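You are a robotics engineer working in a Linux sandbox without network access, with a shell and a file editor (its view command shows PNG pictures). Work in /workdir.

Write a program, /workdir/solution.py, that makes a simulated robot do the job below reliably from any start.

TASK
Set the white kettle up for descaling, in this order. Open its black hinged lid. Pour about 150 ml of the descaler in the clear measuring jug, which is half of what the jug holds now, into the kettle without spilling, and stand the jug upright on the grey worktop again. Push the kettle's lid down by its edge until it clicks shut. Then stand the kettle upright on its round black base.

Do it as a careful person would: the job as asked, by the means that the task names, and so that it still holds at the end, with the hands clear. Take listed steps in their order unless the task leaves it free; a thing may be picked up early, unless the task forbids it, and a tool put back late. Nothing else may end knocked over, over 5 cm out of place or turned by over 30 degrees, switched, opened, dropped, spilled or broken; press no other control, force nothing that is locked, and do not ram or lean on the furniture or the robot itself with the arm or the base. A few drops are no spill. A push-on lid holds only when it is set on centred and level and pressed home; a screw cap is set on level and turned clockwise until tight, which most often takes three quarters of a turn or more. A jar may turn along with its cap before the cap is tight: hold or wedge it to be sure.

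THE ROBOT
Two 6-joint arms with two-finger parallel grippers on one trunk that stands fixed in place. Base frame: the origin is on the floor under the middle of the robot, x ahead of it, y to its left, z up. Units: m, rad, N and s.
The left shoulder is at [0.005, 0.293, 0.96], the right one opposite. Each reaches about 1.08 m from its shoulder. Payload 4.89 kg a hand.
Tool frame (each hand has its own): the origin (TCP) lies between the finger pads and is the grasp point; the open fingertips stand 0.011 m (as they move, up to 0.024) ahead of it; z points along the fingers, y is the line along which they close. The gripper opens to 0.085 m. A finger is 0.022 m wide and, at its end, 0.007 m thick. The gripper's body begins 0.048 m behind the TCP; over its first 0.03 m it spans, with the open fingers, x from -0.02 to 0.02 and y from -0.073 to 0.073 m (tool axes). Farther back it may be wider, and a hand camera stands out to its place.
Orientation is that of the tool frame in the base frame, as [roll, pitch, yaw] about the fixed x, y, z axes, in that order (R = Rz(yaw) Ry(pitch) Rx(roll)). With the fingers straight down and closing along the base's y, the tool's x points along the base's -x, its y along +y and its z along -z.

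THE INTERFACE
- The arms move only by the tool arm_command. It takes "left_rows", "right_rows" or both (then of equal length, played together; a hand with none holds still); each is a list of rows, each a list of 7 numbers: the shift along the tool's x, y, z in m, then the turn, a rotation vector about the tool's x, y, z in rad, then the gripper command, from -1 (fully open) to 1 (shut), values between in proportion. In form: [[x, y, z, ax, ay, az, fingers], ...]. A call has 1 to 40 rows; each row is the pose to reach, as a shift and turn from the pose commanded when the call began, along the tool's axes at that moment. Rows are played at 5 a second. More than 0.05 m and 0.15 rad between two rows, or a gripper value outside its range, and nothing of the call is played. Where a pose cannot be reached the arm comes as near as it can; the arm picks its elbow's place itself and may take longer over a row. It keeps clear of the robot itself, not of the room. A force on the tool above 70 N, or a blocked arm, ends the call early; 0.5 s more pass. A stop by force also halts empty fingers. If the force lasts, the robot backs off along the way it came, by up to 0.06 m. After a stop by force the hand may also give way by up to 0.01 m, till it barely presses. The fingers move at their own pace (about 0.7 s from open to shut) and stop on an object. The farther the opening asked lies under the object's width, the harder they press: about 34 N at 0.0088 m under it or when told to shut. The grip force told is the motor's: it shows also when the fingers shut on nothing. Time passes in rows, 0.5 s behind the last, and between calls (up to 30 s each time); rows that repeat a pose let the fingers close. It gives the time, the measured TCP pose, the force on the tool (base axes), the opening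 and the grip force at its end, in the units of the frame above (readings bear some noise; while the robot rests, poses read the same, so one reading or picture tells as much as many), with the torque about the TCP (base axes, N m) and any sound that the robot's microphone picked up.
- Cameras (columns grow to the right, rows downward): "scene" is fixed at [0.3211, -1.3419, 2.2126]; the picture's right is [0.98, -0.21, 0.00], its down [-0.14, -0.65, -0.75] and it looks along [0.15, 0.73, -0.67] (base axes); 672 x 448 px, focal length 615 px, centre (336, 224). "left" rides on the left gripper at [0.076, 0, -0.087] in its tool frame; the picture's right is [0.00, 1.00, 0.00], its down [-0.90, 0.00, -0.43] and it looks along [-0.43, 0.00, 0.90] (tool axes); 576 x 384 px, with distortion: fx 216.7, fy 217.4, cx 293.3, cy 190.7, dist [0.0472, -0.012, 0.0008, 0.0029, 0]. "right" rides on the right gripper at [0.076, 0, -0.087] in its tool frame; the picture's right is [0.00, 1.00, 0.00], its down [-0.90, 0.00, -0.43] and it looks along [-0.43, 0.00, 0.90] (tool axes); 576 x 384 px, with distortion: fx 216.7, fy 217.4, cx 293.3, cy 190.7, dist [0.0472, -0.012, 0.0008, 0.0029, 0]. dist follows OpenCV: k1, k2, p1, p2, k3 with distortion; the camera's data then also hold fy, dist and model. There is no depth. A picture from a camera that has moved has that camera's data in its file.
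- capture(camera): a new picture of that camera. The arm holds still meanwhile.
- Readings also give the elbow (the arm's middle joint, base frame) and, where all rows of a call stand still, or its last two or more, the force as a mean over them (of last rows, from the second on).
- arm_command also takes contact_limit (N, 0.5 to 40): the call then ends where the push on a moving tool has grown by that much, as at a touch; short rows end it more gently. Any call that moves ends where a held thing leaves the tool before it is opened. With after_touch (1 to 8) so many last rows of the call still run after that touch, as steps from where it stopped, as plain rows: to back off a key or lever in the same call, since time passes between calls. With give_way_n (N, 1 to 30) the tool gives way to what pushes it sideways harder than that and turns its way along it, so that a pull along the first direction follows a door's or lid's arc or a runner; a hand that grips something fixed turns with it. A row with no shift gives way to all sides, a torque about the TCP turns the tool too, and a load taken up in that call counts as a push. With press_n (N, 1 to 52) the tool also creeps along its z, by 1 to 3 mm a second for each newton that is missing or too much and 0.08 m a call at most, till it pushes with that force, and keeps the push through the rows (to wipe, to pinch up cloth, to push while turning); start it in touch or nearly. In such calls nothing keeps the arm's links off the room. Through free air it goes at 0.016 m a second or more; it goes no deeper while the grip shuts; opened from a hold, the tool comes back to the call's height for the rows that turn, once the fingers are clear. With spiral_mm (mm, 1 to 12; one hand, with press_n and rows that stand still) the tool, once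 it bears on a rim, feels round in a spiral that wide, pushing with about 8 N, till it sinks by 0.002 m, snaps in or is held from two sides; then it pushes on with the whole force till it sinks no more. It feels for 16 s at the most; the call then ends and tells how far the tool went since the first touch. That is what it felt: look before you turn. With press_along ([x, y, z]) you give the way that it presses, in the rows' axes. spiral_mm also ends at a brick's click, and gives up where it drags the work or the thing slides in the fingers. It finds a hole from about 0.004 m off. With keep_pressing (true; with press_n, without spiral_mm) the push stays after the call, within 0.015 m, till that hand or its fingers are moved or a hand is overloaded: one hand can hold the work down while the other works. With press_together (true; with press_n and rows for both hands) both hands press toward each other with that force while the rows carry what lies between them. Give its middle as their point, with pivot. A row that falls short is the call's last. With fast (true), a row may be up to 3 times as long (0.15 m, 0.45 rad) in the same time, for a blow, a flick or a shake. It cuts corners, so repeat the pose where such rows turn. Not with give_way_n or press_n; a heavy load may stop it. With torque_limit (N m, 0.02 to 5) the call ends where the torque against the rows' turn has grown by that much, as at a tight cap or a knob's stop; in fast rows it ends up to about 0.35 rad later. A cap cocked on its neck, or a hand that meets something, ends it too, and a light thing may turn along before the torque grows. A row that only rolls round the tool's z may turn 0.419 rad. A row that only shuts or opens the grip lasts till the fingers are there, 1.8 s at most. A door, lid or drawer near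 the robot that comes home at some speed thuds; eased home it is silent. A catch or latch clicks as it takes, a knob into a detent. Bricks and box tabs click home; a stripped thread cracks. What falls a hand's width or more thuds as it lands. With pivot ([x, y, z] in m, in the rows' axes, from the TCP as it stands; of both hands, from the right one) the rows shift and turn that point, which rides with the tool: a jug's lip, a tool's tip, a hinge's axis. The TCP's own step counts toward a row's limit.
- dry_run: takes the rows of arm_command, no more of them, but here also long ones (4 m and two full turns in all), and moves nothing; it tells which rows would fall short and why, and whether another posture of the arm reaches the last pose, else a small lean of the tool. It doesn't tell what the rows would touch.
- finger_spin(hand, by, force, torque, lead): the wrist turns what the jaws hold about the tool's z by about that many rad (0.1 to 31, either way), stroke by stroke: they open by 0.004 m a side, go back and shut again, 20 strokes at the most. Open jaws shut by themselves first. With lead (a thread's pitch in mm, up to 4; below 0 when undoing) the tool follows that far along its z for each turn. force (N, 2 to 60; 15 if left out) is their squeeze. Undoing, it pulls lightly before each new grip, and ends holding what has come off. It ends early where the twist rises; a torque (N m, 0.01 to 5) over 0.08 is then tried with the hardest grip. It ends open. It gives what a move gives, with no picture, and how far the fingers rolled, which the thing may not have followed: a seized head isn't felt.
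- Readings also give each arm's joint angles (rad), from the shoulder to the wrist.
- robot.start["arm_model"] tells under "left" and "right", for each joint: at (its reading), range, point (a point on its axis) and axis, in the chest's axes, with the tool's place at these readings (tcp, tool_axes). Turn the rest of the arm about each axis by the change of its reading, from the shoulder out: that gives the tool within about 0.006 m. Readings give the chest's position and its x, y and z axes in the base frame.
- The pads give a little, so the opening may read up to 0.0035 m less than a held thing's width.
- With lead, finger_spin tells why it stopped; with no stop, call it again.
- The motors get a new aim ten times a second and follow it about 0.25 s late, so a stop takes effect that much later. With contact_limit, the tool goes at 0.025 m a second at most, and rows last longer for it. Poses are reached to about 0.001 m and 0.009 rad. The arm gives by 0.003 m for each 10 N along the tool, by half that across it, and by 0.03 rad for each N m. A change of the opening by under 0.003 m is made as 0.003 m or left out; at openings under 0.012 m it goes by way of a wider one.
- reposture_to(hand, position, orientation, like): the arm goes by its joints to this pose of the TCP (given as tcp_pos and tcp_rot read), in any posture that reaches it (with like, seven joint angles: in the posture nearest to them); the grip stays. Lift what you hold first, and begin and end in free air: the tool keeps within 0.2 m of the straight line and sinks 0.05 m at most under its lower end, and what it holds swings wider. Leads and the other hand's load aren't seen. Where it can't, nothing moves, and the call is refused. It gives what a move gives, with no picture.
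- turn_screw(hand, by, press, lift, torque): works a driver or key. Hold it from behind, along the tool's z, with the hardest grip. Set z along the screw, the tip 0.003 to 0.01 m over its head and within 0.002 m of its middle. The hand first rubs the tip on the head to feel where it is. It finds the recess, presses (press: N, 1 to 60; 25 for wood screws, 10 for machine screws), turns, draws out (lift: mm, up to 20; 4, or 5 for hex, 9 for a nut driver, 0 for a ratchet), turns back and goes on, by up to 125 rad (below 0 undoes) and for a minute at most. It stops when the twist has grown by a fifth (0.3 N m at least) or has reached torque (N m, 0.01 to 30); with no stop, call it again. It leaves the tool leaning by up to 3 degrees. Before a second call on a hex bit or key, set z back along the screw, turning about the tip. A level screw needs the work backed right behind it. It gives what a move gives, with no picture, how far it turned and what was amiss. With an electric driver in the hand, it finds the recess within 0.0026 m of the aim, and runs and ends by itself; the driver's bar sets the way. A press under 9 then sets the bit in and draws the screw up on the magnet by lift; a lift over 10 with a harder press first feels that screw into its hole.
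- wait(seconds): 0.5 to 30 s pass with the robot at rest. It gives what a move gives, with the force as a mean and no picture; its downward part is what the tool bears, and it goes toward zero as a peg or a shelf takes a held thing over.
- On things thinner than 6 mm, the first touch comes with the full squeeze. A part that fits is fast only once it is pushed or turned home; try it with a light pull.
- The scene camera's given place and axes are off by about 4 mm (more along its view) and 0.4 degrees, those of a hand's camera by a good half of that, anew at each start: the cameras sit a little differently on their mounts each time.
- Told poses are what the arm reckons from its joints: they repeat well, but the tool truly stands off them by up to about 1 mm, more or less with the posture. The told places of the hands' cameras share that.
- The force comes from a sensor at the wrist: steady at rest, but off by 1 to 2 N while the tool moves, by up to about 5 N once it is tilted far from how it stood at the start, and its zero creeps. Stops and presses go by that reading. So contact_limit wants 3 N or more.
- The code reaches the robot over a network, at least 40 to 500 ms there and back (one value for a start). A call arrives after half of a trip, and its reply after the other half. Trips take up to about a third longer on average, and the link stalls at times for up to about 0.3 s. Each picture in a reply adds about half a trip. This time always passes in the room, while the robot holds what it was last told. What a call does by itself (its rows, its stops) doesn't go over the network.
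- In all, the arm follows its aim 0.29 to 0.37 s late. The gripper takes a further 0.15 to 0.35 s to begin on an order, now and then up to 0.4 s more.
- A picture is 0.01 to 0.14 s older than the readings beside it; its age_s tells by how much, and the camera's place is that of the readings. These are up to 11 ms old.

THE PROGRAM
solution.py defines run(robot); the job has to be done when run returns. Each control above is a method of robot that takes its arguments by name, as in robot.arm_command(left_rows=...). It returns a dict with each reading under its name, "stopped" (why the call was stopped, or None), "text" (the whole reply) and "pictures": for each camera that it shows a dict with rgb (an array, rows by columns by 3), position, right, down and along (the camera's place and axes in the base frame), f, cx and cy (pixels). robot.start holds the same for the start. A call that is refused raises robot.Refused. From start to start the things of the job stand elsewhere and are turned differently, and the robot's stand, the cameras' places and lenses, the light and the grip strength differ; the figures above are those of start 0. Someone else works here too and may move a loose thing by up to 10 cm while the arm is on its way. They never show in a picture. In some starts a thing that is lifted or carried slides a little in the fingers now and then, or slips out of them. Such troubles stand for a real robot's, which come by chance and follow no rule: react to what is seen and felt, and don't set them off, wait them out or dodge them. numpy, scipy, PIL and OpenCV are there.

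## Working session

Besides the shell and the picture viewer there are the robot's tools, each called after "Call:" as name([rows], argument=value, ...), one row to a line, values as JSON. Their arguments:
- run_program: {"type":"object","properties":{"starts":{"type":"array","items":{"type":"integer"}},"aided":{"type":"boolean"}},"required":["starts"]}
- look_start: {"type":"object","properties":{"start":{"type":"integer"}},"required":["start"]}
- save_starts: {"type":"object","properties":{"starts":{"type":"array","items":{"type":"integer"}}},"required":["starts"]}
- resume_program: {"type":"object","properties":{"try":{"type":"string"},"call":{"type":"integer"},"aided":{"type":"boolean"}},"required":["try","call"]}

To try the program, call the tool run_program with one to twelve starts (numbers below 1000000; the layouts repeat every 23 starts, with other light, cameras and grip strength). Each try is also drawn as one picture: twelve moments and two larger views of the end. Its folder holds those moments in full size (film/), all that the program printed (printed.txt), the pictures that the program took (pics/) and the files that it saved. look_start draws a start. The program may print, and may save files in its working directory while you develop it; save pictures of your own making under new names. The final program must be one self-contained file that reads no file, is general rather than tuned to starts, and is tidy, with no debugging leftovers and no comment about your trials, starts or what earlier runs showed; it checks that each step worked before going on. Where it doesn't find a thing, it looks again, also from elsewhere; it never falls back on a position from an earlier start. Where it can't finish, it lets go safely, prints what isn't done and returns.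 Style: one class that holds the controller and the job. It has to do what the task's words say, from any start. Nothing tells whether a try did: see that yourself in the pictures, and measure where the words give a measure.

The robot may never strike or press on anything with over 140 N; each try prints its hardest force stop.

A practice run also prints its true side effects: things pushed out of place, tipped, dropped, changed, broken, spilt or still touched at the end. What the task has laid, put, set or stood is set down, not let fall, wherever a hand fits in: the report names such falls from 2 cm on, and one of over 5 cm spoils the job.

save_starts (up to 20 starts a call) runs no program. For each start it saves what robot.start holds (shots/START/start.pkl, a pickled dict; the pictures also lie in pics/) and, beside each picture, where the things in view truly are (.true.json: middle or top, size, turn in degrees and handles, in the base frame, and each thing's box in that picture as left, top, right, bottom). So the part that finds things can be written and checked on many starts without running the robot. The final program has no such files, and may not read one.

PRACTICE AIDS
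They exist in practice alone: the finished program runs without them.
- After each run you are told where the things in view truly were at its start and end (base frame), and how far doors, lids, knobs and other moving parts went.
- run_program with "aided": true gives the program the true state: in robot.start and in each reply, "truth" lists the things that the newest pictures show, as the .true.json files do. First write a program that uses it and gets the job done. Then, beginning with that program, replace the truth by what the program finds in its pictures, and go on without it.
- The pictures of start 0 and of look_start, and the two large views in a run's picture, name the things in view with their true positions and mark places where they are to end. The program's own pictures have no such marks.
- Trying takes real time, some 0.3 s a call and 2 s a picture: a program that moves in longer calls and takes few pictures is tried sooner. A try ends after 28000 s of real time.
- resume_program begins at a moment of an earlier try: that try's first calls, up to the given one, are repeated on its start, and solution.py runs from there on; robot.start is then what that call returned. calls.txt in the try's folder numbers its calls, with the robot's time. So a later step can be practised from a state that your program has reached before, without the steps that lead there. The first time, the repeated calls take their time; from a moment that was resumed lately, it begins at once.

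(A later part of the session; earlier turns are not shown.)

```bash
cd /workdir; cat src/a_head.py src/b_arm.py
```

```text
"""Set the kettle up for descaling: open its lid, pour in descaler, shut the lid, stand it on its base.

Poses are 4 x 4 matrices in the base frame. A thing's own frame has its origin under its axis,
z up and x toward its handle.
"""
import contextlib
import itertools

import cv2
import numpy as np
from scipy.interpolate import PchipInterpolator
from scipy.ndimage import map_coordinates, maximum_filter
from scipy.sparse.csgraph import dijkstra
from scipy.spatial.distance import cdist
from scipy.spatial.transform import Rotation

X, Y, Z = np.eye(3)
DEG = np.pi / 180
HANDS = ("right", "left")
SIDE = {"left": 1, "right": -1}
OTHER = {"left": "right", "right": "left"}
FULL_GAP = 0.0853
UPPER_ARM, FOREARM, WRIST_OFFSET, WRIST_LINK, HAND_LENGTH = 0.425, 0.392, 0.134, 0.1, 0.242
CAMERA = np.array([0.076, 0.0, -0.087])

WORKTOP_Z = 0.91
WORKTOP_DEPTH, WORKTOP_WIDTH = 0.609, 0.576
HINGE = np.array([0.0585, 0.0, 0.199])
KNOB = np.array([-0.016, 0.0, 0.2235])
LID_OPEN = 82 * DEG
KETTLE_GRIP = np.array([0.1215, 0.0, 0.11])
JUG_LIP = np.array([-0.072, 0.0, 0.145])
JUG_GRIP = np.array([0.075, 0.0, 0.105])
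JUG_FLOOR, JUG_INSIDE, JUG_FLARE, JUG_WEIR = 0.004, 0.0475, 0.069, 0.065
MEASURE = 150.0
AMOUNTS = np.arange(40.0, 450.0, 2.0)
BASE_SEAT = 0.017
KETTLE_LIFT, KETTLE_SKIM = 0.045, 0.031
PLUG = np.array([0.611, 0.325, 1.03])
JAW_ROLL = 26 * DEG
KETTLE_SLANT = 20 * DEG

FOUND = {"worktop": 0.3, "kettle": 0.28, "jug": 0.36, "base": 0.48, "cord": 0.26}
STILL_THERE = {"kettle": 0.14, "jug": 0.24, "base": 0.16}
CHANCE = {"sharp": 0.1, "wide": 0.25}
STANDING_SPREAD = 5, 5, 1, 0.1, 0.1, 4
PERCHED_SPREAD = 6, 6, 3, 2.5, 2.5, 4
HELD_SPREAD = {"jug": (1.5, 3, 10, 2, 1.2, 2), "kettle": (4, 4, 8, 3, 6, 4)}

inv = np.linalg.inv
Trouble = RuntimeError


def unit(v):
    return v / np.linalg.norm(v, axis=-1, keepdims=True)


def dot(a, b):
    return np.sum(a * b, axis=-1)


def wrap(angle):
    return (angle + np.pi) % (2 * np.pi) - np.pi


def heading(angle):
    return np.stack([np.cos(angle), np.sin(angle), np.zeros_like(angle)], -1)


def pose(position, rotation=np.eye(3)):
    result = np.eye(4)
    result[:3, :3], result[:3, 3] = rotation, position
    return result


def frame(position, z, x):
    """The pose whose z axis is z and whose x axis lies as near to x as it can."""
    z = unit(z)
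    x = unit(x - z * (x @ z))
    return pose(position, np.stack([x, np.cross(z, x), z], 1))


def turn(axis, angle, about=np.zeros(3)):
    rotation = Rotation.from_rotvec(axis * angle).as_matrix()
    return pose(about - rotation @ about, rotation)


def standing(x, y, yaw, height=0.0):
    return pose([x, y, WORKTOP_Z + height]) @ turn(Z, yaw)


def yaw_of(place):
    return np.arctan2(place[1, 0], place[0, 0])


def tilt_of(place):
    return np.arccos(np.clip(place[2, 2], -1, 1))


def moved(place, points):
    return points @ np.swapaxes(place[..., :3, :3], -1, -2) + place[..., None, :3, 3]


def apart(a, b):
    """Distance and angle between two poses."""
    return np.linalg.norm(a[:3, 3] - b[:3, 3]), Rotation.from_matrix(a[:3, :3].T @ b[:3, :3]).magnitude()


def through(places, step=0.03, angle=0.12):
    """Poses along straight lines through the given ones, at most step and angle apart."""
    result = [places[0]]
    for a, b in zip(places, places[1:]):
        spin = Rotation.from_matrix(a[:3, :3].T @ b[:3, :3]).as_rotvec()
        shift = b[:3, 3] - a[:3, 3]
        count = max(1, int(np.ceil(max(np.linalg.norm(shift) / step, np.linalg.norm(spin) / angle))))
        shares = np.arange(1, count + 1)[:, None] / count
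        for share, rotation in zip(shares, Rotation.from_rotvec(shares * spin).as_matrix()):
            result.append(pose(a[:3, 3] + share * shift, a[:3, :3] @ rotation))
    return np.array(result)


def ring(radius, height, count, start=0.0, stop=2 * np.pi):
    angles = start + (stop - start) * (np.arange(count) + 0.5) / count
    return heading(angles) * radius + height * Z


def stroke(points, normal, half=(1e-4, 1e-4), sides=(0,), dark=False, facing=False, taper=0.0, weight=1.0):
    """Samples of a bar along a flat curve, a row each, whose edges show in a picture.

    half: its half widths in the curve's plane and along the normal. sides: 1 and -1 for both edges,
    0 for the outer one. dark: it is darker than what lies behind. facing: it shows only on the side
    turned to the eye. taper: by what share it widens per metre.
    """
    middles, tangents = (points[1:] + points[:-1]) / 2, unit(np.diff(points, axis=0))
    rows = np.hstack([middles, tangents, np.cross(tangents, normal), normal + 0 * middles])
    extras = [np.broadcast_arrays(*half, side, dark, facing, taper, weight, rows[:, 0])[:-1] for side in sides]
    return np.vstack([np.column_stack([rows, *extra]) for extra in extras])


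def loop(radius, height, count, spout=(0, 0)):
    """A closed level curve round z; spout gives what its radius gains, at steps of 10 degrees from -x."""
    angles = np.linspace(-np.pi, np.pi, count + 1)
    gain = np.interp(np.pi - np.abs(angles), np.arange(len(spout)) * 10 * DEG, spout)
    return heading(angles) * (radius + gain)[:, None] + height * Z


def bend(corners, count):
    """A smooth curve in the xz plane through these (x, z)."""
    lengths = np.append(0, np.cumsum(np.linalg.norm(np.diff(corners, axis=0), axis=1)))
    return np.insert(PchipInterpolator(lengths, corners)(np.linspace(0, lengths[-1], count + 1)), 1, 0, axis=1)


def wall(radius, flare, low, high, count):
    """The two edges of an upright cone."""
    heights = np.linspace(low, high, count + 1)
    radii = radius + flare * (heights[1:] + heights[:-1]) / 2
    return stroke(np.outer(heights, Z), Y, (radii, radii), (1, -1), taper=flare / radii)


def lid_outline(angle):
    swing, edge = turn(Y, angle, HINGE), np.maximum(loop(0.052, 0.198, 36), [-0.039, -1, -1])
    return np.vstack([stroke(moved(swing, edge), swing[:3, 2], (0.006, 0.0038), dark=True),
                      stroke(moved(swing, loop(0.0075, 0.221, 10) - 0.016 * X), swing[:3, 2], (0.004, 0.004), weight=0.5)])


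BACK = pose(-0.075 * Z)
JUG_LIFT = pose(0.11 * Z)

FINGERS = np.vstack([stroke(np.linspace((x, sign * y1, z1), (x, sign * y2, z2), 6) / 1000, X, sides=(1,))
                     for sign in (1, -1) for x, y1, z1, y2, z2 in [
                         (11.7, 72.9, -51.6, 74.2, -40), (11.7, 72.7, -35.8, 68.8, -34.2), (5.2, 68.5, -31.8, 62.7, -29.6),
                         (4.2, 58.3, -19.8, 58.2, 1.8), (-12.8, 43.6, 9.2, 43.7, -23.9), (17.7, 29.9, -48.4, 20.6, -59.3),
                         (18.2, 12.9, -53, 7.6, -53.1), (9.2, 49.5, 9.7, 44.9, 9.7)]])
WORKTOP_EDGES = [stroke(np.linspace(start, end, 38), Z, sides=(1,), dark=True)
                 for start, end in [(0.5 * Y, 0 * Y), (0 * X, 0.45 * X)]]
SPOUT = 0.0244, 0.0164, 0.0055, 0.0026, 0.0016, 0
LID = {angle: lid_outline(angle) for angle in (0.0, LID_OPEN)}
ROUND_PARTS = {
    "kettle": np.vstack([wall(0.078, -0.104, 0.012, 0.18, 14),
                         stroke(loop(0.079, 0.0115, 40), Z, (0.0027, 0.005), (1, -1), dark=True, facing=True, weight=0.7)]),
    "jug": np.vstack([wall(0.05, 0.069, 0.004, 0.13, 14), stroke(loop(0.0486, 0.0028, 36), Z, (0.002, 0.002), facing=True)]),
    "base": stroke(loop(0.0858, 0.012, 48), Z, (0.0052, 0.0128), dark=True)}
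RIMS = {
    "kettle": np.vstack([stroke(loop(0.0556, 0.1947, 48, SPOUT), Z, dark=True),
                         stroke(loop(0.058, 0.1955, 48, SPOUT), Z, (0.0024, 0.0024), weight=0.5)]),
    "jug": stroke(loop(0.059, 0.145, 48, (0.0115, 0.0088, 0.0022, 0.0005, 0)), Z, (0.001, 0.0006), (1, -1), weight=0.5)}
HANDLES = {
    "kettle": np.vstack([
        stroke(bend([(0.066, 0.178), (0.096, 0.179), (0.1174, 0.159), (0.12, 0.121), (0.1227, 0.071), (0.111, 0.048),
                     (0.082, 0.04)], 22), Y, (0.011, 0.011), (1, -1), dark=True),
        stroke(np.outer(np.linspace(0.104, 0.126, 4), heading(-61.4 * DEG)) + 0.0214 * Z, Z, (0.013, 0.005), (1, -1), dark=True)]),
    "jug": stroke(bend([(0.062, 0.135), (0.079, 0.136), (0.091, 0.129), (0.0954, 0.12), (0.0925, 0.037)], 16),
                  Y, (0.006, 0.0098), (1, -1))}


class KettleJob:
    """The two-arm controller and the job that it does."""

    def __init__(self, robot):
        self.robot = robot
        self.readings = dict(robot.start)
        self.aim = {hand: self.tool(hand) for hand in HANDS}
        self.fingers = {hand: -1.0 for hand in HANDS}
        self.heard = ""
        self.corner = None
        self.cord = None
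        self.place = {}
        self.lid = 0.0
        self.load = {}
        self.reserved = {}
        self.parked = {}
        for hand in HANDS:
            _, centres, radii = self.arm_balls(hand, self.inverse(hand, self.rest_pose(hand)[None]), FULL_GAP)
            self.parked[hand] = centres[0], radii
        self.mount = {hand: self.find_mount(hand, robot.start["pictures"][hand]) for hand in HANDS}
        self.full = None
        self.left = 2 * MEASURE
        self.poured = False

    # ---- Arm geometry ----

    @staticmethod
    def inverse(hand, tools):
        """Joint angles (elbow up, hand under the wrist) for tool poses; NaN where out of reach."""
        side = SIDE[hand]
        along, across = tools[:, :3, 2], tools[:, :3, 0]
        wrist = tools[:, :3, 3] - HAND_LENGTH * along - [0.06, side * 0.42, 0.96]
        with np.errstate(invalid="ignore", divide="ignore"):
            swing = np.arctan2(wrist[:, 1], wrist[:, 0]) + side * np.arcsin(WRIST_OFFSET / np.hypot(*wrist[:, :2].T))
            out = heading(swing)
            inward = -side * np.cross(Z, out)
            yaw = np.arccos(np.clip(dot(inward, along), -1, 1))
            normal = (inward * np.cos(yaw)[:, None] - along) / np.sin(yaw)[:, None]
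            pitch = np.arctan2(dot(normal, out), normal[:, 2])
            link = out * np.cos(pitch)[:, None] - np.sin(pitch)[:, None] * Z
            reach, rise = dot(wrist - WRIST_LINK * link, out), (wrist - WRIST_LINK * link)[:, 2]
            elbow = np.arccos((reach ** 2 + rise ** 2 - UPPER_ARM ** 2 - FOREARM ** 2) / (2 * UPPER_ARM * FOREARM))
            lift = np.arctan2(reach, rise) - np.arctan2(FOREARM * np.sin(elbow), UPPER_ARM + FOREARM * np.cos(elbow))
            bend = wrap(lift + elbow - pitch - 1.8) + 1.8
            roll = np.arctan2(side * dot(np.cross(link, across), along), -dot(link, across))
        return np.stack([-side * swing, lift, elbow, bend, yaw, roll], 1)

    @staticmethod
    def forward(hand, joints):
        """Tool poses, and the centres and radii of balls that cover the arm, for joint angles."""
        side = SIDE[hand]
        _, lift, elbow, bend, yaw, roll = joints.T[:, :, None]
        out = heading(-side * joints[:, 0])
        inward = -side * np.cross(Z, out)
        root = np.array([0.06, side * 0.42, 0.96]) + 0 * out
        middle = root + UPPER_ARM * (out * np.sin(lift) + Z * np.cos(lift))
        first = middle + FOREARM * (out * np.sin(lift + elbow) + Z * np.cos(lift + elbow))
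        pitch = lift + elbow - bend
        link, normal = out * np.cos(pitch) - Z * np.sin(pitch), out * np.sin(pitch) + Z * np.cos(pitch)
        second = first + WRIST_OFFSET * inward
        wrist = second + WRIST_LINK * link
        along = inward * np.cos(yaw) - normal * np.sin(yaw)
        across = side * np.cross(along, link) * np.sin(roll) - link * np.cos(roll)
        tools = np.tile(np.eye(4), (len(joints), 1, 1))
        tools[:, :3] = np.stack([across, np.cross(along, across), along, wrist + HAND_LENGTH * along], 2)
        balls = [(root + (middle - root) * k / 5 + 0.138 * inward, 0.068) for k in range(6)] + [(middle, 0.068)]
        balls += [(middle + (first - middle) * k / 7, 0.05) for k in range(1, 8)]
        balls += [(centre, 0.052) for centre in (first + 0.06 * inward, second - 0.02 * link, second + 0.04 * link,
                                                 wrist - 0.02 * along, wrist + 0.03 * along, wrist + 0.075 * along)]
        return tools, np.stack([centre for centre, _ in balls], 1), np.array([radius for _, radius in balls])

    @staticmethod
    def hand_balls(gap):
        """Balls (x, y, z, radius) that cover the gripper and its camera; the first six are the fingers'."""
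        fingers = [(0, gap / 2 + 0.005, 0.007, 0.012), (0, gap / 2 + 0.008, -0.012, 0.013),
                   (0, gap / 2 + 0.017, -0.035, 0.019), (0, 0.05, -0.075, 0.025), (0.08, 0.018, -0.102, 0.028)]
        pairs = [(x, sign * y, z, radius) for x, y, z, radius in fingers for sign in (1, -1)]
        return np.array(pairs + [(0, 0, -0.088, 0.04), (0, 0, -0.125, 0.042), (0.05, 0, -0.13, 0.025),
                                 (-0.045, 0, -0.13, 0.02)])

    # ---- Clearance ----

    def columns(self, name):
        """Upright cylinders (x, y, radius, bottom, top) that cover a standing thing."""
        parts = {
            "kettle": [(0, 0, 0.078, 0, 0.07), (0, 0, 0.072, 0.07, 0.13), (0, 0, 0.066, 0.13, 0.209),
                       (-0.016, 0, 0.012, 0.2, 0.228), (-0.063, 0, 0.02, 0.16, 0.2), (0.121, 0, 0.015, 0.035, 0.19),
                       (0.097, 0, 0.015, 0.035, 0.192), (0.075, 0, 0.015, 0.035, 0.192), (0.05, -0.092, 0.02, 0, 0.032)],
            "jug": [(0, 0, 0.061, 0, 0.146), (-0.054, 0, 0.019, 0.11, 0.146), (0.072, 0, 0.014, 0.12, 0.144),
                    (0.091, 0, 0.014, 0.035, 0.144)],
            "base": [(0, 0, 0.09, 0, 0.023)]}[name]
        if name == "kettle" and self.lid > 0.5:
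            parts += [(0.052, 0.018 * k, 0.016, 0.2, 0.303 - 0.003 * k * k) for k in range(-3, 4)]
            parts += [(0.068, 0, 0.014, 0.26, 0.29)]
        parts, place = np.array(parts), self.place[name]
        centres = moved(place, parts[:, :3] * [1, 1, 0])
        return np.column_stack([centres[:, :2], parts[:, 2], parts[:, 3:] + place[2, 3]])

    @staticmethod
    def hull(name):
        """Points on the outside of a thing, in its own frame."""
        if name == "jug":
            return np.vstack([ring(0.05 + 0.069 * z, z, 14) for z in (0, 0.05, 0.1, 0.145)]
                             + [JUG_LIP, (0.102, 0, 0.035), (0.102, 0, 0.09), (0.102, 0, 0.14)])
        return np.vstack([ring(0.078 - 0.092 * z, z, 16) for z in (0, 0.06, 0.13, 0.2)]
                         + [(-0.081, 0, 0.196), (0.048, -0.124, 0.02), (0.079, -0.107, 0.02)]
                         + [(0.137, y, z) for y in (-0.012, 0.012) for z in (0.05, 0.11, 0.17)])

    def room_distance(self, points, worktop=True):
        """Distance of points from the furniture and what stands about, placed from the worktop's near right corner."""
        if self.corner is None or "kettle" not in self.place:
            return np.minimum(np.maximum(points[..., 2] - 1.17, 0.25 - points[..., 0]), 0.74 - points[..., 0])
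        x, y = self.corner
        back = max(x + WORKTOP_DEPTH, self.place["base"][0, 3] + 0.108 if "base" in self.place else 0)
        boxes = [(back, -2, 0, 2, 2, 3), (back - 0.21, -2, 1.42, 2, y + 0.064, 3), (back - 0.2, -2, 0, 2, y - 0.066, 1.1),
                 (back - 0.28, y + 0.754, 0, 2, 2, 1.25), (-1, -0.15, 0, 0.1, 0.15, 1.0), (-1, -0.05, 0, 0, 0.05, 1.4)]
        boxes = np.array(boxes + [(0.22, -2, 0, 2, 2, WORKTOP_Z)] * worktop)
        outside = np.maximum(boxes[:, :3] - points[..., None, :], points[..., None, :] - boxes[:, 3:])
        distance = (np.linalg.norm(np.maximum(outside, 0), axis=-1) + np.minimum(outside.max(-1), 0)).min(-1)
        clutter = np.array([(x + 0.385, y + 0.486, 0.08, 0, 0.98), (x + 0.553, y + 0.53, 0.04, 0, 1.14),
                            (back, y + 0.325, 0.035, 1.02, 1.12)])
        return np.minimum(distance, self.column_distance(points, clutter))

    @staticmethod
    def column_distance(points, columns):
        x, y, z = (points[..., k, None] for k in range(3))
        wide = np.hypot(x - columns[:, 0], y - columns[:, 1]) - columns[:, 2]
        high = np.maximum(columns[:, 3] - z, z - columns[:, 4])
        return (np.hypot(np.maximum(wide, 0), np.maximum(high, 0)) + np.minimum(np.maximum(wide, high), 0)).min(-1)

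    def arm_balls(self, hand, joints, gap):
        """Tool poses, and the centres and radii of the balls of the arm followed by those of its hand."""
        tools, centres, radii = self.forward(hand, joints)
        balls = self.hand_balls(gap)
        return tools, np.concatenate([centres, moved(tools, balls[:, :3])], 1), np.append(radii, balls[:, 3])

    @contextlib.contextmanager
    def supposing(self, lid=None, **places):
        """Lets plans be tried with the lid or things placed otherwise."""
        kept = self.place, self.lid
        self.place, self.lid = {**self.place, **places}, self.lid if lid is None else lid
        yield
        self.place, self.lid = kept

    def clearance(self, hand, joints, gap=FULL_GAP, near=None, load=None, alone=False):
        """The least room around an arm at each of these sets of joint angles.

        The gripper and its load may come close to the thing named by near. With alone, the other
        arm is taken to be parked.
        """
        tools, centres, radii = self.arm_balls(hand, joints, gap)
        room = [self.room_distance(centres[:, 4:]) - radii[4:]]
        carried = {name for name, _ in self.load.values()} | {load[0] if load else None}
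        points = moved(tools @ load[1], self.hull(load[0])) if load else None
        for name in set(self.place) - carried:
            free = self.column_distance(centres, self.columns(name)) - radii
            room.append(free[:, :20] if name == near else free)
            if load and name != near:
                room.append(self.column_distance(points, self.columns(name)))
        if load:
            room.append(self.room_distance(points, worktop=False))
        spread = np.linalg.norm(centres[:, 20:, None] - centres[:, None, :13], axis=-1)
        room.append(spread - radii[20:, None] - radii[:13])
        others, sizes = self.parked[OTHER[hand]] if alone else self.occupied(OTHER[hand])
        room.append(cdist(centres.reshape(-1, 3), others).reshape(len(centres), len(radii), -1) - radii[:, None] - sizes - 0.01)
        return np.min([free.reshape(len(joints), -1).min(1) for free in room], 0)

    def occupied(self, hand):
        """Balls that cover an arm and its load as it stands, and wherever it is about to go."""
        tools, centres, radii = self.arm_balls(hand, np.vstack([self.joints(hand), *self.reserved.get(hand, ())]), FULL_GAP)
        if hand in self.load:
            name, grip = self.load[hand]
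            points = moved(tools @ grip, self.hull(name)[::2])
            centres, radii = np.concatenate([centres, points], 1), np.append(radii, np.full(points.shape[1], 0.02))
        return centres.reshape(-1, 3), np.tile(radii, len(tools))

    @staticmethod
    def slack(joints):
        """How far (rad) a run of joint angles keeps from the joints' ends and from awkward postures."""
        if not np.isfinite(joints).all() or np.abs(np.diff(joints, axis=0)).max(initial=0) > 0.6:
            return -1.0
        low, high = np.array([[-1.6, -1.3, 0.25, -1.0, 0.2, -2.9], [1.6, 1.8, 2.7, 4.6, 2.72, 2.9]])
        return min((joints - low).min(), (high - joints).min())

    def ease(self, hand, poses, alone=True, **options):
        """A score from 0 to 2 for the room and reach along these tool poses; -1 where they can't be made."""
        joints = self.inverse(hand, np.asarray(poses))
        slack = self.slack(joints)
        room = self.clearance(hand, joints, alone=alone, **options).min() if slack >= 0 else 0
        return -1.0 if room < 0.004 else 2 * min(room / 0.025, slack / 0.25, 1)
```

```bash
cd /workdir; cat src/c_motion.py src/d_plan.py
```

```text
    # ---- Motion ----

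    def note(self, reply):
        self.readings.update(reply)
        self.heard += "".join(line for line in reply["text"].splitlines() if line.startswith("heard"))
        return reply

    def tool(self, hand):
        rotation = Rotation.from_euler("xyz", self.readings[hand + "_tcp_rot"]).as_matrix()
        return pose(self.readings[hand + "_tcp_pos"], rotation)

    def joints(self, hand):
        return np.delete(self.readings[hand + "_joint angles"], 2)

    def gap(self, hand):
        return self.readings[hand + "_finger_gap"]

    def force(self, hand):
        return np.array(self.readings[hand + "_contact_force"])

    def follow(self, hand, poses, step=0.04, angle=0.13, touch=None):
        """Moves the tool through poses. With touch (N) it ends at a contact; the result tells whether it did."""
        path = through([self.aim[hand], *poses], step, angle)[1:]
        for part in np.array_split(path, (len(path) + 39) // 40):
            steps = inv(self.aim[hand]) @ part
            rows = np.column_stack([steps[:, :3, 3], Rotation.from_matrix(steps[:, :3, :3]).as_rotvec(),
                                    np.full(len(part), self.fingers[hand])])
            limit = {"contact_limit": touch} if touch else {}
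            stopped = self.note(self.robot.arm_command(**{hand + "_rows": rows.tolist()}, **limit))["stopped"]
            if touch and stopped and "as much as was asked" in stopped:
                line = through([self.aim[hand], *part], 0.0005)
                self.aim[hand] = line[np.linalg.norm(line[:, :3, 3] - self.tool(hand)[:3, 3], axis=1).argmin()]
                return True
            distance, twist = apart(part[-1], self.tool(hand))
            self.aim[hand] = part[-1]
            if stopped or distance > 0.015 or twist > 0.15:
                self.aim[hand] = self.tool(hand)
                if stopped and "left the tool" in stopped:
                    self.load.pop(hand, None)
                raise Trouble(f"the {hand} arm didn't get there: {stopped or 'it fell short'}")
        return False

    def set_gap(self, gap, hand):
        """Sets the opening that the next rows ask for."""
        self.fingers[hand] = float(np.clip(1 - 2 * gap / FULL_GAP, -1, 1))

    def jaws(self, hand, gap):
        self.set_gap(gap, hand)
        self.follow(hand, [self.aim[hand]])

    def pause(self, seconds):
        self.note(self.robot.wait(seconds=seconds))

    def route(self, hand, goal):
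        """Tool poses on a free way to the goal, in legs that are straight in the joints; None if there is none."""
        ends = np.array([self.aim[hand], goal])
        stops = self.inverse(hand, np.vstack([ends, pose(0.1 * Z) @ ends, ends @ BACK, self.rest_pose(hand)[None]]))
        if not np.isfinite(stops[:2]).all():
            return None
        scatter = np.random.default_rng(0).normal(size=(30, *stops.shape)) * np.linspace(0.1, 0.5, 30)[:, None, None]
        stops = np.vstack([stops, *(stops + scatter)])
        stops = np.array([stop for k, stop in enumerate(stops) if k < 2 or self.slack(stop[None]) > 0.03])
        tight = self.clearance(hand, stops[:2]) - 0.004

        def free(joints):
            return self.clearance(hand, joints) >= np.minimum((tight + 0.02 * cdist(joints, stops[:2])).min(1), 0.025)

        stops = stops[free(stops)]
        costs = cdist(stops, stops) + 0.3
        for _ in range(400):
            onward = dijkstra(costs, indices=1, return_predecessors=True)[1]
            here, legs = 0, []
            while onward[here] >= 0:
                ahead = onward[here]
                tools = self.forward(hand, np.linspace(stops[here], stops[ahead], 9))[0]
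                distance, twist = np.sum([apart(*pair) for pair in zip(tools, tools[1:])], 0)
                legs.append(np.linspace(stops[here], stops[ahead], 2 + int(max(distance / 0.04, twist / 0.13)))[1:])
                if not free(legs[-1]).all():
                    costs[here, ahead] = costs[ahead, here] = np.inf
                    break
                here = ahead
            if here == 1 or not legs:
                return self.forward(hand, np.vstack(legs))[0] if legs else None
        return None

    def travel(self, hand, goal, gap=FULL_GAP, ask_way=True):
        """Takes an empty hand to the goal; the other arm makes way where it has to and is free to."""
        self.set_gap(gap, hand)
        if max(apart(self.aim[hand], goal)) > 1e-4:
            poses = self.route(hand, goal)
            if poses is None and ask_way and not self.load:
                self.travel(OTHER[hand], self.rest_pose(OTHER[hand]), ask_way=False)
                poses = self.route(hand, goal)
            if poses is None:
                raise Trouble(f"no free way for the {hand} arm")
            self.follow(hand, poses, 0.049, 0.148)

    @staticmethod
    def rest_pose(hand):
        return frame(np.array([0.32, SIDE[hand] * 0.58, 1.32]), -Z, -X)

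    def park(self, hand):
        self.travel(hand, self.rest_pose(hand))

    @staticmethod
    def viewpoint(target, bearing, elevation, distance, roll):
        """The tool pose whose camera looks at the target from there, keeping it clear of the fingers."""
        sight = -(heading(bearing) * np.cos(elevation) + Z * np.sin(elevation))
        up = turn(sight, roll)[:3, :3] @ (Z * np.cos(elevation) - heading(bearing) * np.sin(elevation))
        return frame(target - distance * sight, sight, up) @ turn(Y, 13 * DEG) @ pose(-CAMERA)

    def viewpoints(self, hands, target, bearings, elevations, distances, sights=()):
        """Hands and tool poses for a picture of the target, the best first; earlier choices and a free sight count for more."""
        options = []
        for hand in hands:
            busy = OTHER[hand] in self.load
            balls = self.occupied(OTHER[hand]) if busy else None
            choices = itertools.product(enumerate(bearings), enumerate(elevations), enumerate(distances))
            for (i, bearing), (j, elevation), (k, distance) in choices:
                tools = np.array([self.viewpoint(target, bearing, elevation * DEG, distance, roll)
                                  for roll in np.arange(6) * 60 * DEG])
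                cost = 0.5 * i / len(bearings) + 0.2 * j + 0.2 * k + 0.5 * hands.index(hand)
                if len(sights):
                    cost += 3 * (1 - self.in_sight(moved(tools[0], CAMERA[None])[0], sights, balls).mean())
                for tool, joints in zip(tools, self.inverse(hand, tools)):
                    ease = self.ease(hand, [tool], alone=not busy, gap=FULL_GAP) if self.slack(joints[None]) > 0.05 else 0
                    if ease > 1:
                        options.append((cost - ease + 0.05 * np.abs(joints - self.joints(hand)).max(), hand, tool))
        return [option[1:] for option in sorted(options, key=lambda option: option[0])]

    def go_to_view(self, choices):
        """Takes a hand to the first of the viewpoints that it gets to, and gives that hand."""
        for hand, tool in choices[:12]:
            if OTHER[hand] not in self.load:
                self.park(OTHER[hand])
            try:
                self.travel(hand, tool)
                return hand
            except Trouble:
                if self.readings["stopped"]:
                    raise
        return None

    def behind_kettle(self, eye, points):
        """Which points the kettle's body and lid hide from the eye, all in the kettle's frame."""
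        rays = points - eye + 1e-9
        bottom, top = -eye[..., 2] / rays[..., 2], (0.194 - eye[..., 2]) / rays[..., 2]
        low, high = np.maximum(np.minimum(bottom, top), 0), np.minimum(np.maximum(bottom, top), 1)
        nearest = -dot(rays[..., :2], eye[..., :2]) / dot(rays[..., :2], rays[..., :2])
        hidden = False
        for share in low, np.clip(nearest, low, high):
            x, y, z = np.moveaxis(eye + rays * share[..., None], -1, 0)
            hidden = hidden | (np.hypot(x, y) < 0.073 - 0.098 * z)
        lid = turn(Y, self.lid, HINGE) @ pose(HINGE * Z)
        share = (lid[:3, 3] - eye) @ lid[:3, 2] / (rays @ lid[:3, 2])
        x, y, _ = np.moveaxis((eye + rays * share[..., None] - lid[:3, 3]) @ lid[:3, :3], -1, 0)
        return (hidden & (low < high)) | ((np.hypot(x, y) < 0.053) & (x > -0.038) & (0 < share) & (share < 1))

    def in_sight(self, eye, points, balls=None):
        """Which points are not hidden from the eye by the kettle's body or by these balls."""
        local = moved(inv(self.where("kettle")), np.vstack([eye, points]))
        free = ~self.behind_kettle(local[0], local[1:])
        if balls is not None:
            rays, centres = points - eye, balls[0] - eye
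            shares = np.clip(rays @ centres.T / dot(rays, rays)[:, None], 0, 1)
            free &= (np.linalg.norm(shares[..., None] * rays[:, None] - centres, axis=-1) > balls[1]).all(1)
        return free

    def where(self, name):
        """A thing's pose, standing or in a hand; None where it isn't known."""
        for hand, (held, grip) in self.load.items():
            if held == name:
                return self.aim[hand] @ grip
        return self.place.get(name)

    def look(self, *wishes):
        """A view from the best of the viewpoints."""
        hand = self.go_to_view(self.viewpoints(*wishes))
        if hand is None:
            raise Trouble("no way to a viewpoint")
        return self.snap(hand)

    @staticmethod
    def need(plan, purpose):
        if plan[0] < 0:
            raise Trouble("no way to " + purpose)
        return plan[1]

    # ---- Plans: each gives a score, below zero where there is no way, and the choices that earn it ----

    @staticmethod
    def best(options):
        """The (score, choice) with the highest score."""
        return max(options, key=lambda option: option[0], default=(-1.0, None))

    @staticmethod
    def less(score, cost):
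        return score if score < 0 else max(score - cost, 0.0)

    def knob_poses(self, grip):
        """Poses to come in on the lid's knob, to swing it open about the hinge, and to draw back."""
        swing = np.array([self.place["kettle"] @ turn(Y, angle, HINGE) @ grip for angle in np.linspace(0, LID_OPEN - DEG, 24)])
        return through([swing[0] @ BACK, swing[0]], 0.015), swing, through([swing[-1], swing[-1] @ BACK], 0.015)

    def plan_opening(self):
        """The hand and its grip on the knob."""
        options = []
        for bearing, lean in [(0, 20), (0, 35), (45, 35), (-45, 35), (80, 35), (-80, 35)]:
            cost = abs(bearing) / 150 + (lean - 20) / 50
            for hand, flip in itertools.product(HANDS, (-1, 1)):
                slant = turn(Z, bearing * DEG, KNOB) @ turn(Y, -lean * DEG, KNOB)
                grip = pose(0.002 * Z) @ slant @ frame(KNOB + (0.0075 + lean / 6000) * Z, -Z, flip * X)
                ease = self.ease(hand, np.vstack(self.knob_poses(grip)), gap=0.06, near="kettle")
                options.append((self.less(ease, cost), (hand, grip)))
            if self.best(options)[0] >= 2 - cost:
                break
        return self.best(options)

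    def push_poses(self, flip, lean):
        """Poses to come behind the open lid's edge, either side of the knob, to follow the edge down and to press it."""
        def at(angle):
            edge = HINGE + turn(Y, angle)[:3, :3] @ [-0.094, 0, 0.005]
            tool = turn(Y, -15 * DEG + (lean + 15 * DEG) * angle / LID_OPEN) @ frame(np.zeros(3), -Z, flip * X)
            return self.place["kettle"] @ pose(edge + 0.011 * flip * tool[:3, 0] - 0.02 * tool[:3, 2]) @ tool
        arc = np.array([at(angle) for angle in np.linspace(LID_OPEN, 7 * DEG, 20)])
        behind = pose(0.022 * self.place["kettle"][:3, 0]) @ arc[0]
        return through([pose(0.04 * Z) @ behind, behind, arc[0]], 0.015), arc, through([arc[-1], at(-5 * DEG)], 0.004)

    def plan_shutting(self):
        """The hand, its flip and its lean behind the lid."""
        return self.best((self.less(self.ease(hand, np.vstack(self.push_poses(flip, lean * DEG)), gap=0.04, near="kettle"),
                                    abs(lean - 10) / 100), (hand, flip, lean * DEG))
                         for hand, flip, lean in itertools.product(HANDS, (-1, 1), (10, -15)))

    def pouring(self, side, tilt):
        """The jug's pose at a tilt, pouring into the kettle from the given compass side, clear of the open lid."""
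        kettle = self.place["kettle"]
        reach = np.interp(tilt / DEG, [0, 45], [0.125, 0.015])
        height = np.interp(tilt / DEG, [45, 68], [0.257, 0.232])
        x, y = kettle[:2, 3] - kettle[:2, 0] * np.interp(abs(wrap(side - yaw_of(kettle))) / DEG, [90, 140], [0.033, 0])
        return standing(x, y, side) @ pose([reach, 0, height]) @ turn(Y, -tilt) @ pose(-JUG_LIP)

    def round_kettle(self, start, goal, bulge, extra_turn):
        """Upright poses of a carried thing from start to goal, on a curve round the kettle."""
        centre = self.place["kettle"][:3, 3] * [1, 1, 0]
        a, b, share = start[:3, 3] - centre, goal[:3, 3] - centre, np.linspace(0, 1, 17)
        bearing = np.arctan2(a[1], a[0])
        bearings = bearing + share * wrap(np.arctan2(b[1], b[0]) - bearing)
        radii = np.hypot(*a[:2]) * (1 - share) + np.hypot(*b[:2]) * share + bulge * np.sin(np.pi * share)
        points = centre + heading(bearings) * radii[:, None] + np.outer(a[2] * (1 - share) + b[2] * share, Z)
        yaws = yaw_of(start) + share * (wrap(yaw_of(goal) - yaw_of(start)) + extra_turn)
        return np.array([pose(point) @ turn(Z, yaw) for point, yaw in zip(points, yaws)])

    def plan_jug_carry(self, hand, grip, start, goal, alone=True):
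        """The jug's poses between two places in the air."""
        long_way = -2 * np.pi * np.sign(wrap(yaw_of(goal) - yaw_of(start)))
        options = []
        for extra_turn, bulge in itertools.product((0, long_way), (0, 0.05, 0.1)):
            path = self.round_kettle(start, goal, bulge, extra_turn)
            ease = self.ease(hand, path @ grip, alone, gap=0.05, load=("jug", inv(grip)))
            options.append((self.less(ease, bulge + 0.05 * abs(extra_turn)), path))
            if ease > 1.8:
                break
        return self.best(options)

    def plan_pouring_side(self, hand, grip, start):
        """The side of the kettle from which the jug, now in the air at start, is poured."""
        spout, options, found = yaw_of(self.place["kettle"]) + np.pi, [], (-1.0, None)
        for side in spout + np.arange(-90, 91, 15) * DEG:
            poses = [self.pouring(side, tilt) @ grip for tilt in np.linspace(0, 74 * DEG, 12)]
            ease = self.ease(hand, poses, gap=0.05, near="kettle", load=("jug", inv(grip)))
            cost = 0.5 * np.linalg.norm(self.pouring(side, 0)[:2, 3] - start[:2, 3]) + 0.15 * (side - spout) ** 2
            options.append((self.less(ease, cost), ease, cost, side))
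        for hope, ease, cost, side in sorted(options, reverse=True):
            if hope > found[0]:
                carry, _ = self.plan_jug_carry(hand, grip, start, self.pouring(side, 0))
                found = self.best([found, (self.less(min(ease, carry), cost), side)])
        return found

    def plan_pouring(self):
        """The hand and its grip on the jug: one finger inside the back wall, the other outside the handle."""
        jug, options = self.place["jug"], []
        for hand, flip in itertools.product(HANDS, (1, -1)):
            grip = frame(JUG_GRIP, -Z - 0.06 * X, flip * Y)
            ease = self.ease(hand, through([jug @ grip, JUG_LIFT @ jug @ grip]), gap=0.07, near="jug")
            if ease > self.best(options)[0]:
                options.append((min(ease, self.plan_pouring_side(hand, grip, JUG_LIFT @ jug)[0]), (hand, grip)))
        return self.best(options)

    def plan_return(self, hand):
        """The held jug's poses on the way to a free place at or near the one it came from, and that place."""
        grip, now, home, (x, y) = inv(self.load[hand][1]), self.where("jug"), self.place["jug"], self.corner
        if apart(now, home)[0] < 0.04:
            return 2.0, (np.array([pose(0.025 * Z) @ home] * 17), home)
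        start = standing(*now[:2, 3], yaw_of(now), JUG_LIFT[2, 3])
        shifts = [np.zeros(3)] + [length * heading(bearing * DEG) for length in (0.04, 0.08, 0.14) for bearing in range(0, 360, 45)]
        options = []
        for cost, shift, spin in sorted((8 * np.linalg.norm(shift) + 0.3 * abs(spin), tuple(shift), spin)
                                        for shift in shifts for spin in np.arange(-3, 4) * 50 * DEG):
            goal = standing(*(home[:2, 3] + shift[:2]), yaw_of(home) + spin)
            if self.best(options)[0] > 1.2 - cost:
                break
            if any(shift) and not (goal[0, 3] > x + 0.085 and y + 0.08 < goal[1, 3] < y + WORKTOP_WIDTH - 0.075):
                continue
            ease = self.ease(hand, through([goal @ grip, JUG_LIFT @ goal @ grip]), False, gap=0.07, load=self.load[hand])
            if ease >= 0:
                carry, path = self.plan_jug_carry(hand, grip, start, JUG_LIFT @ goal, alone=False)
                options.append((self.less(min(ease, carry), cost), (path, goal)))
        return self.best(options)

    def kettle_stops(self, start, spin):
        """Poses of the kettle low over the worktop, from start to above its base, turned by spin on the way.

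        Where the cord is strung across the base, the kettle skims in from its handle's side and pushes
        the cord away with its wall; there are no stops if the handle doesn't point to a fitting side.
        """
        base = self.place["base"][:3, 3]
        offset, yaw = (start[:3, 3] - base) * [1, 1, 0], yaw_of(start) + spin
        near = min(1, 0.19 / (np.linalg.norm(offset) + 1e-6))
        stops = [(offset, KETTLE_LIFT, yaw - spin), (near * offset, KETTLE_LIFT, yaw - near * spin), (0 * X, KETTLE_LIFT, yaw)]
        if self.cord:
            along, passing = self.cord
            aside = np.cross(Z, along) * np.sign(np.cross(Z, along) @ heading(yaw))
            if aside @ heading(yaw) < 0.75 or aside @ passing > 0.015:
                return []
            gate = passing + 0.1 * aside
            stops[1:] = [(gate - 0.17 * along, KETTLE_LIFT, yaw - 0.3 * spin), (gate, KETTLE_LIFT, yaw)]
            stops += [(share * gate, KETTLE_SKIM, yaw) for share in (1, 0.6, 0.3, 0)]
        return [standing(*(base + shift)[:2], angle, height) for shift, height, angle in stops]

    def plan_kettle_spin(self, hand, grip, start):
        """The turn with which the kettle in this grip is carried to its base."""
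        found = -1.0, None
        for spin in sorted(np.arange(-160, 161, 20) * DEG, key=abs):
            cost, stops = 0.15 * abs(spin), self.kettle_stops(start, spin)
            if stops and 2 - cost > found[0]:
                ease = self.ease(hand, through(stops, 0.04, 0.25) @ grip, gap=0.045, near="base", load=("kettle", inv(grip)))
                if ease - cost > found[0]:
                    seated = standing(*stops[-1][:2, 3], yaw_of(stops[-1]), BASE_SEAT)
                    with self.supposing(kettle=seated):
                        leave = self.ease(hand, through([seated @ grip, seated @ grip @ BACK]), gap=0.052, near="kettle")
                    found = self.best([found, (self.less(min(ease, leave), cost), spin)])
        return found

    def plan_carrying(self):
        """The hand and its grip on the kettle: jaws rolled across the handle's bar, so that their edges take the weight."""
        kettle, options = self.place["kettle"], []
        for hand, way, flip in itertools.product(HANDS, (1, -1), (1, -1)):
            level = frame(np.zeros(3), way * Y, flip * (Z * np.cos(JAW_ROLL) + X * np.sin(JAW_ROLL)))
            grip = pose(KETTLE_GRIP) @ turn(X, -way * KETTLE_SLANT) @ level @ pose(0.002 * Z)
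            ease = self.ease(hand, through([kettle @ grip @ BACK, kettle @ grip]), gap=0.052, near="kettle")
            if ease > self.best(options)[0]:
                options.append((min(ease, self.plan_kettle_spin(hand, grip, kettle)[0]), (hand, grip)))
        return self.best(options)

    def plan_sliding(self, path):
        """The hand and its grip on the handle's top with which the kettle is slid along these poses."""
        options = []
        for hand, flip in itertools.product(HANDS, (1,) if self.lid else (1, -1)):
            bar = np.array([0.098, 0, 0.185])
            grip = turn(Y, 30 * DEG if self.lid else 0, bar) @ frame(bar, -Z, flip * X)
            ease = self.ease(hand, path @ grip, gap=0.05, near="base", load=("kettle", inv(grip)))
            for end in path[0], path[-1]:
                with self.supposing(kettle=end):
                    ease = ease if ease < 0 else min(ease, self.ease(hand, [end @ grip @ BACK], gap=0.05, near="kettle"))
            options.append((ease, (hand, grip)))
        return self.best(options)

    def plan_shift(self, steps):
        """Poses along which to slide the kettle so that the steps, given as (plan, lid angle), become easy."""
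        kettle, (x, y) = self.place["kettle"], self.corner

        def rate(place, bar):
            score = 2.0
            for plan, lid in steps:
                if score > bar:
                    with self.supposing(kettle=place, lid=lid):
                        score = min(score, plan()[0])
            return score

        found = rate(kettle, -1), None
        shifts = [np.zeros(3)] + [length * heading(bearing * DEG) for length in (0.05, 0.1, 0.15) for bearing in range(0, 360, 60)]
        moves = [(0.2 + 0.12 * abs(spin) + 3 * np.linalg.norm(shift), spin, tuple(shift))
                 for spin in np.arange(-180, 181, 20) * DEG for shift in shifts]
        for cost, spin, shift in sorted(moves)[1:]:
            goal = kettle[:3, 3] + shift
            if found[0] > 0.9 or found[0] > 2 - cost:
                break
            if any(shift) and not (goal[0] > x + 0.093 and goal[1] > y + 0.085 and np.linalg.norm(goal - self.place["base"][:3, 3]) > 0.23):
                continue
            path = np.array([pose(share * np.array(shift)) @ kettle @ turn(Z, share * spin) for share in np.linspace(0, 1, 13)])
            slide = self.plan_sliding(path)[0]
            if slide >= 0:
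                found = self.best([found, (self.less(min(slide + 1, rate(path[-1], max(found[0], 0) + cost)), cost), path)])
        return found
```

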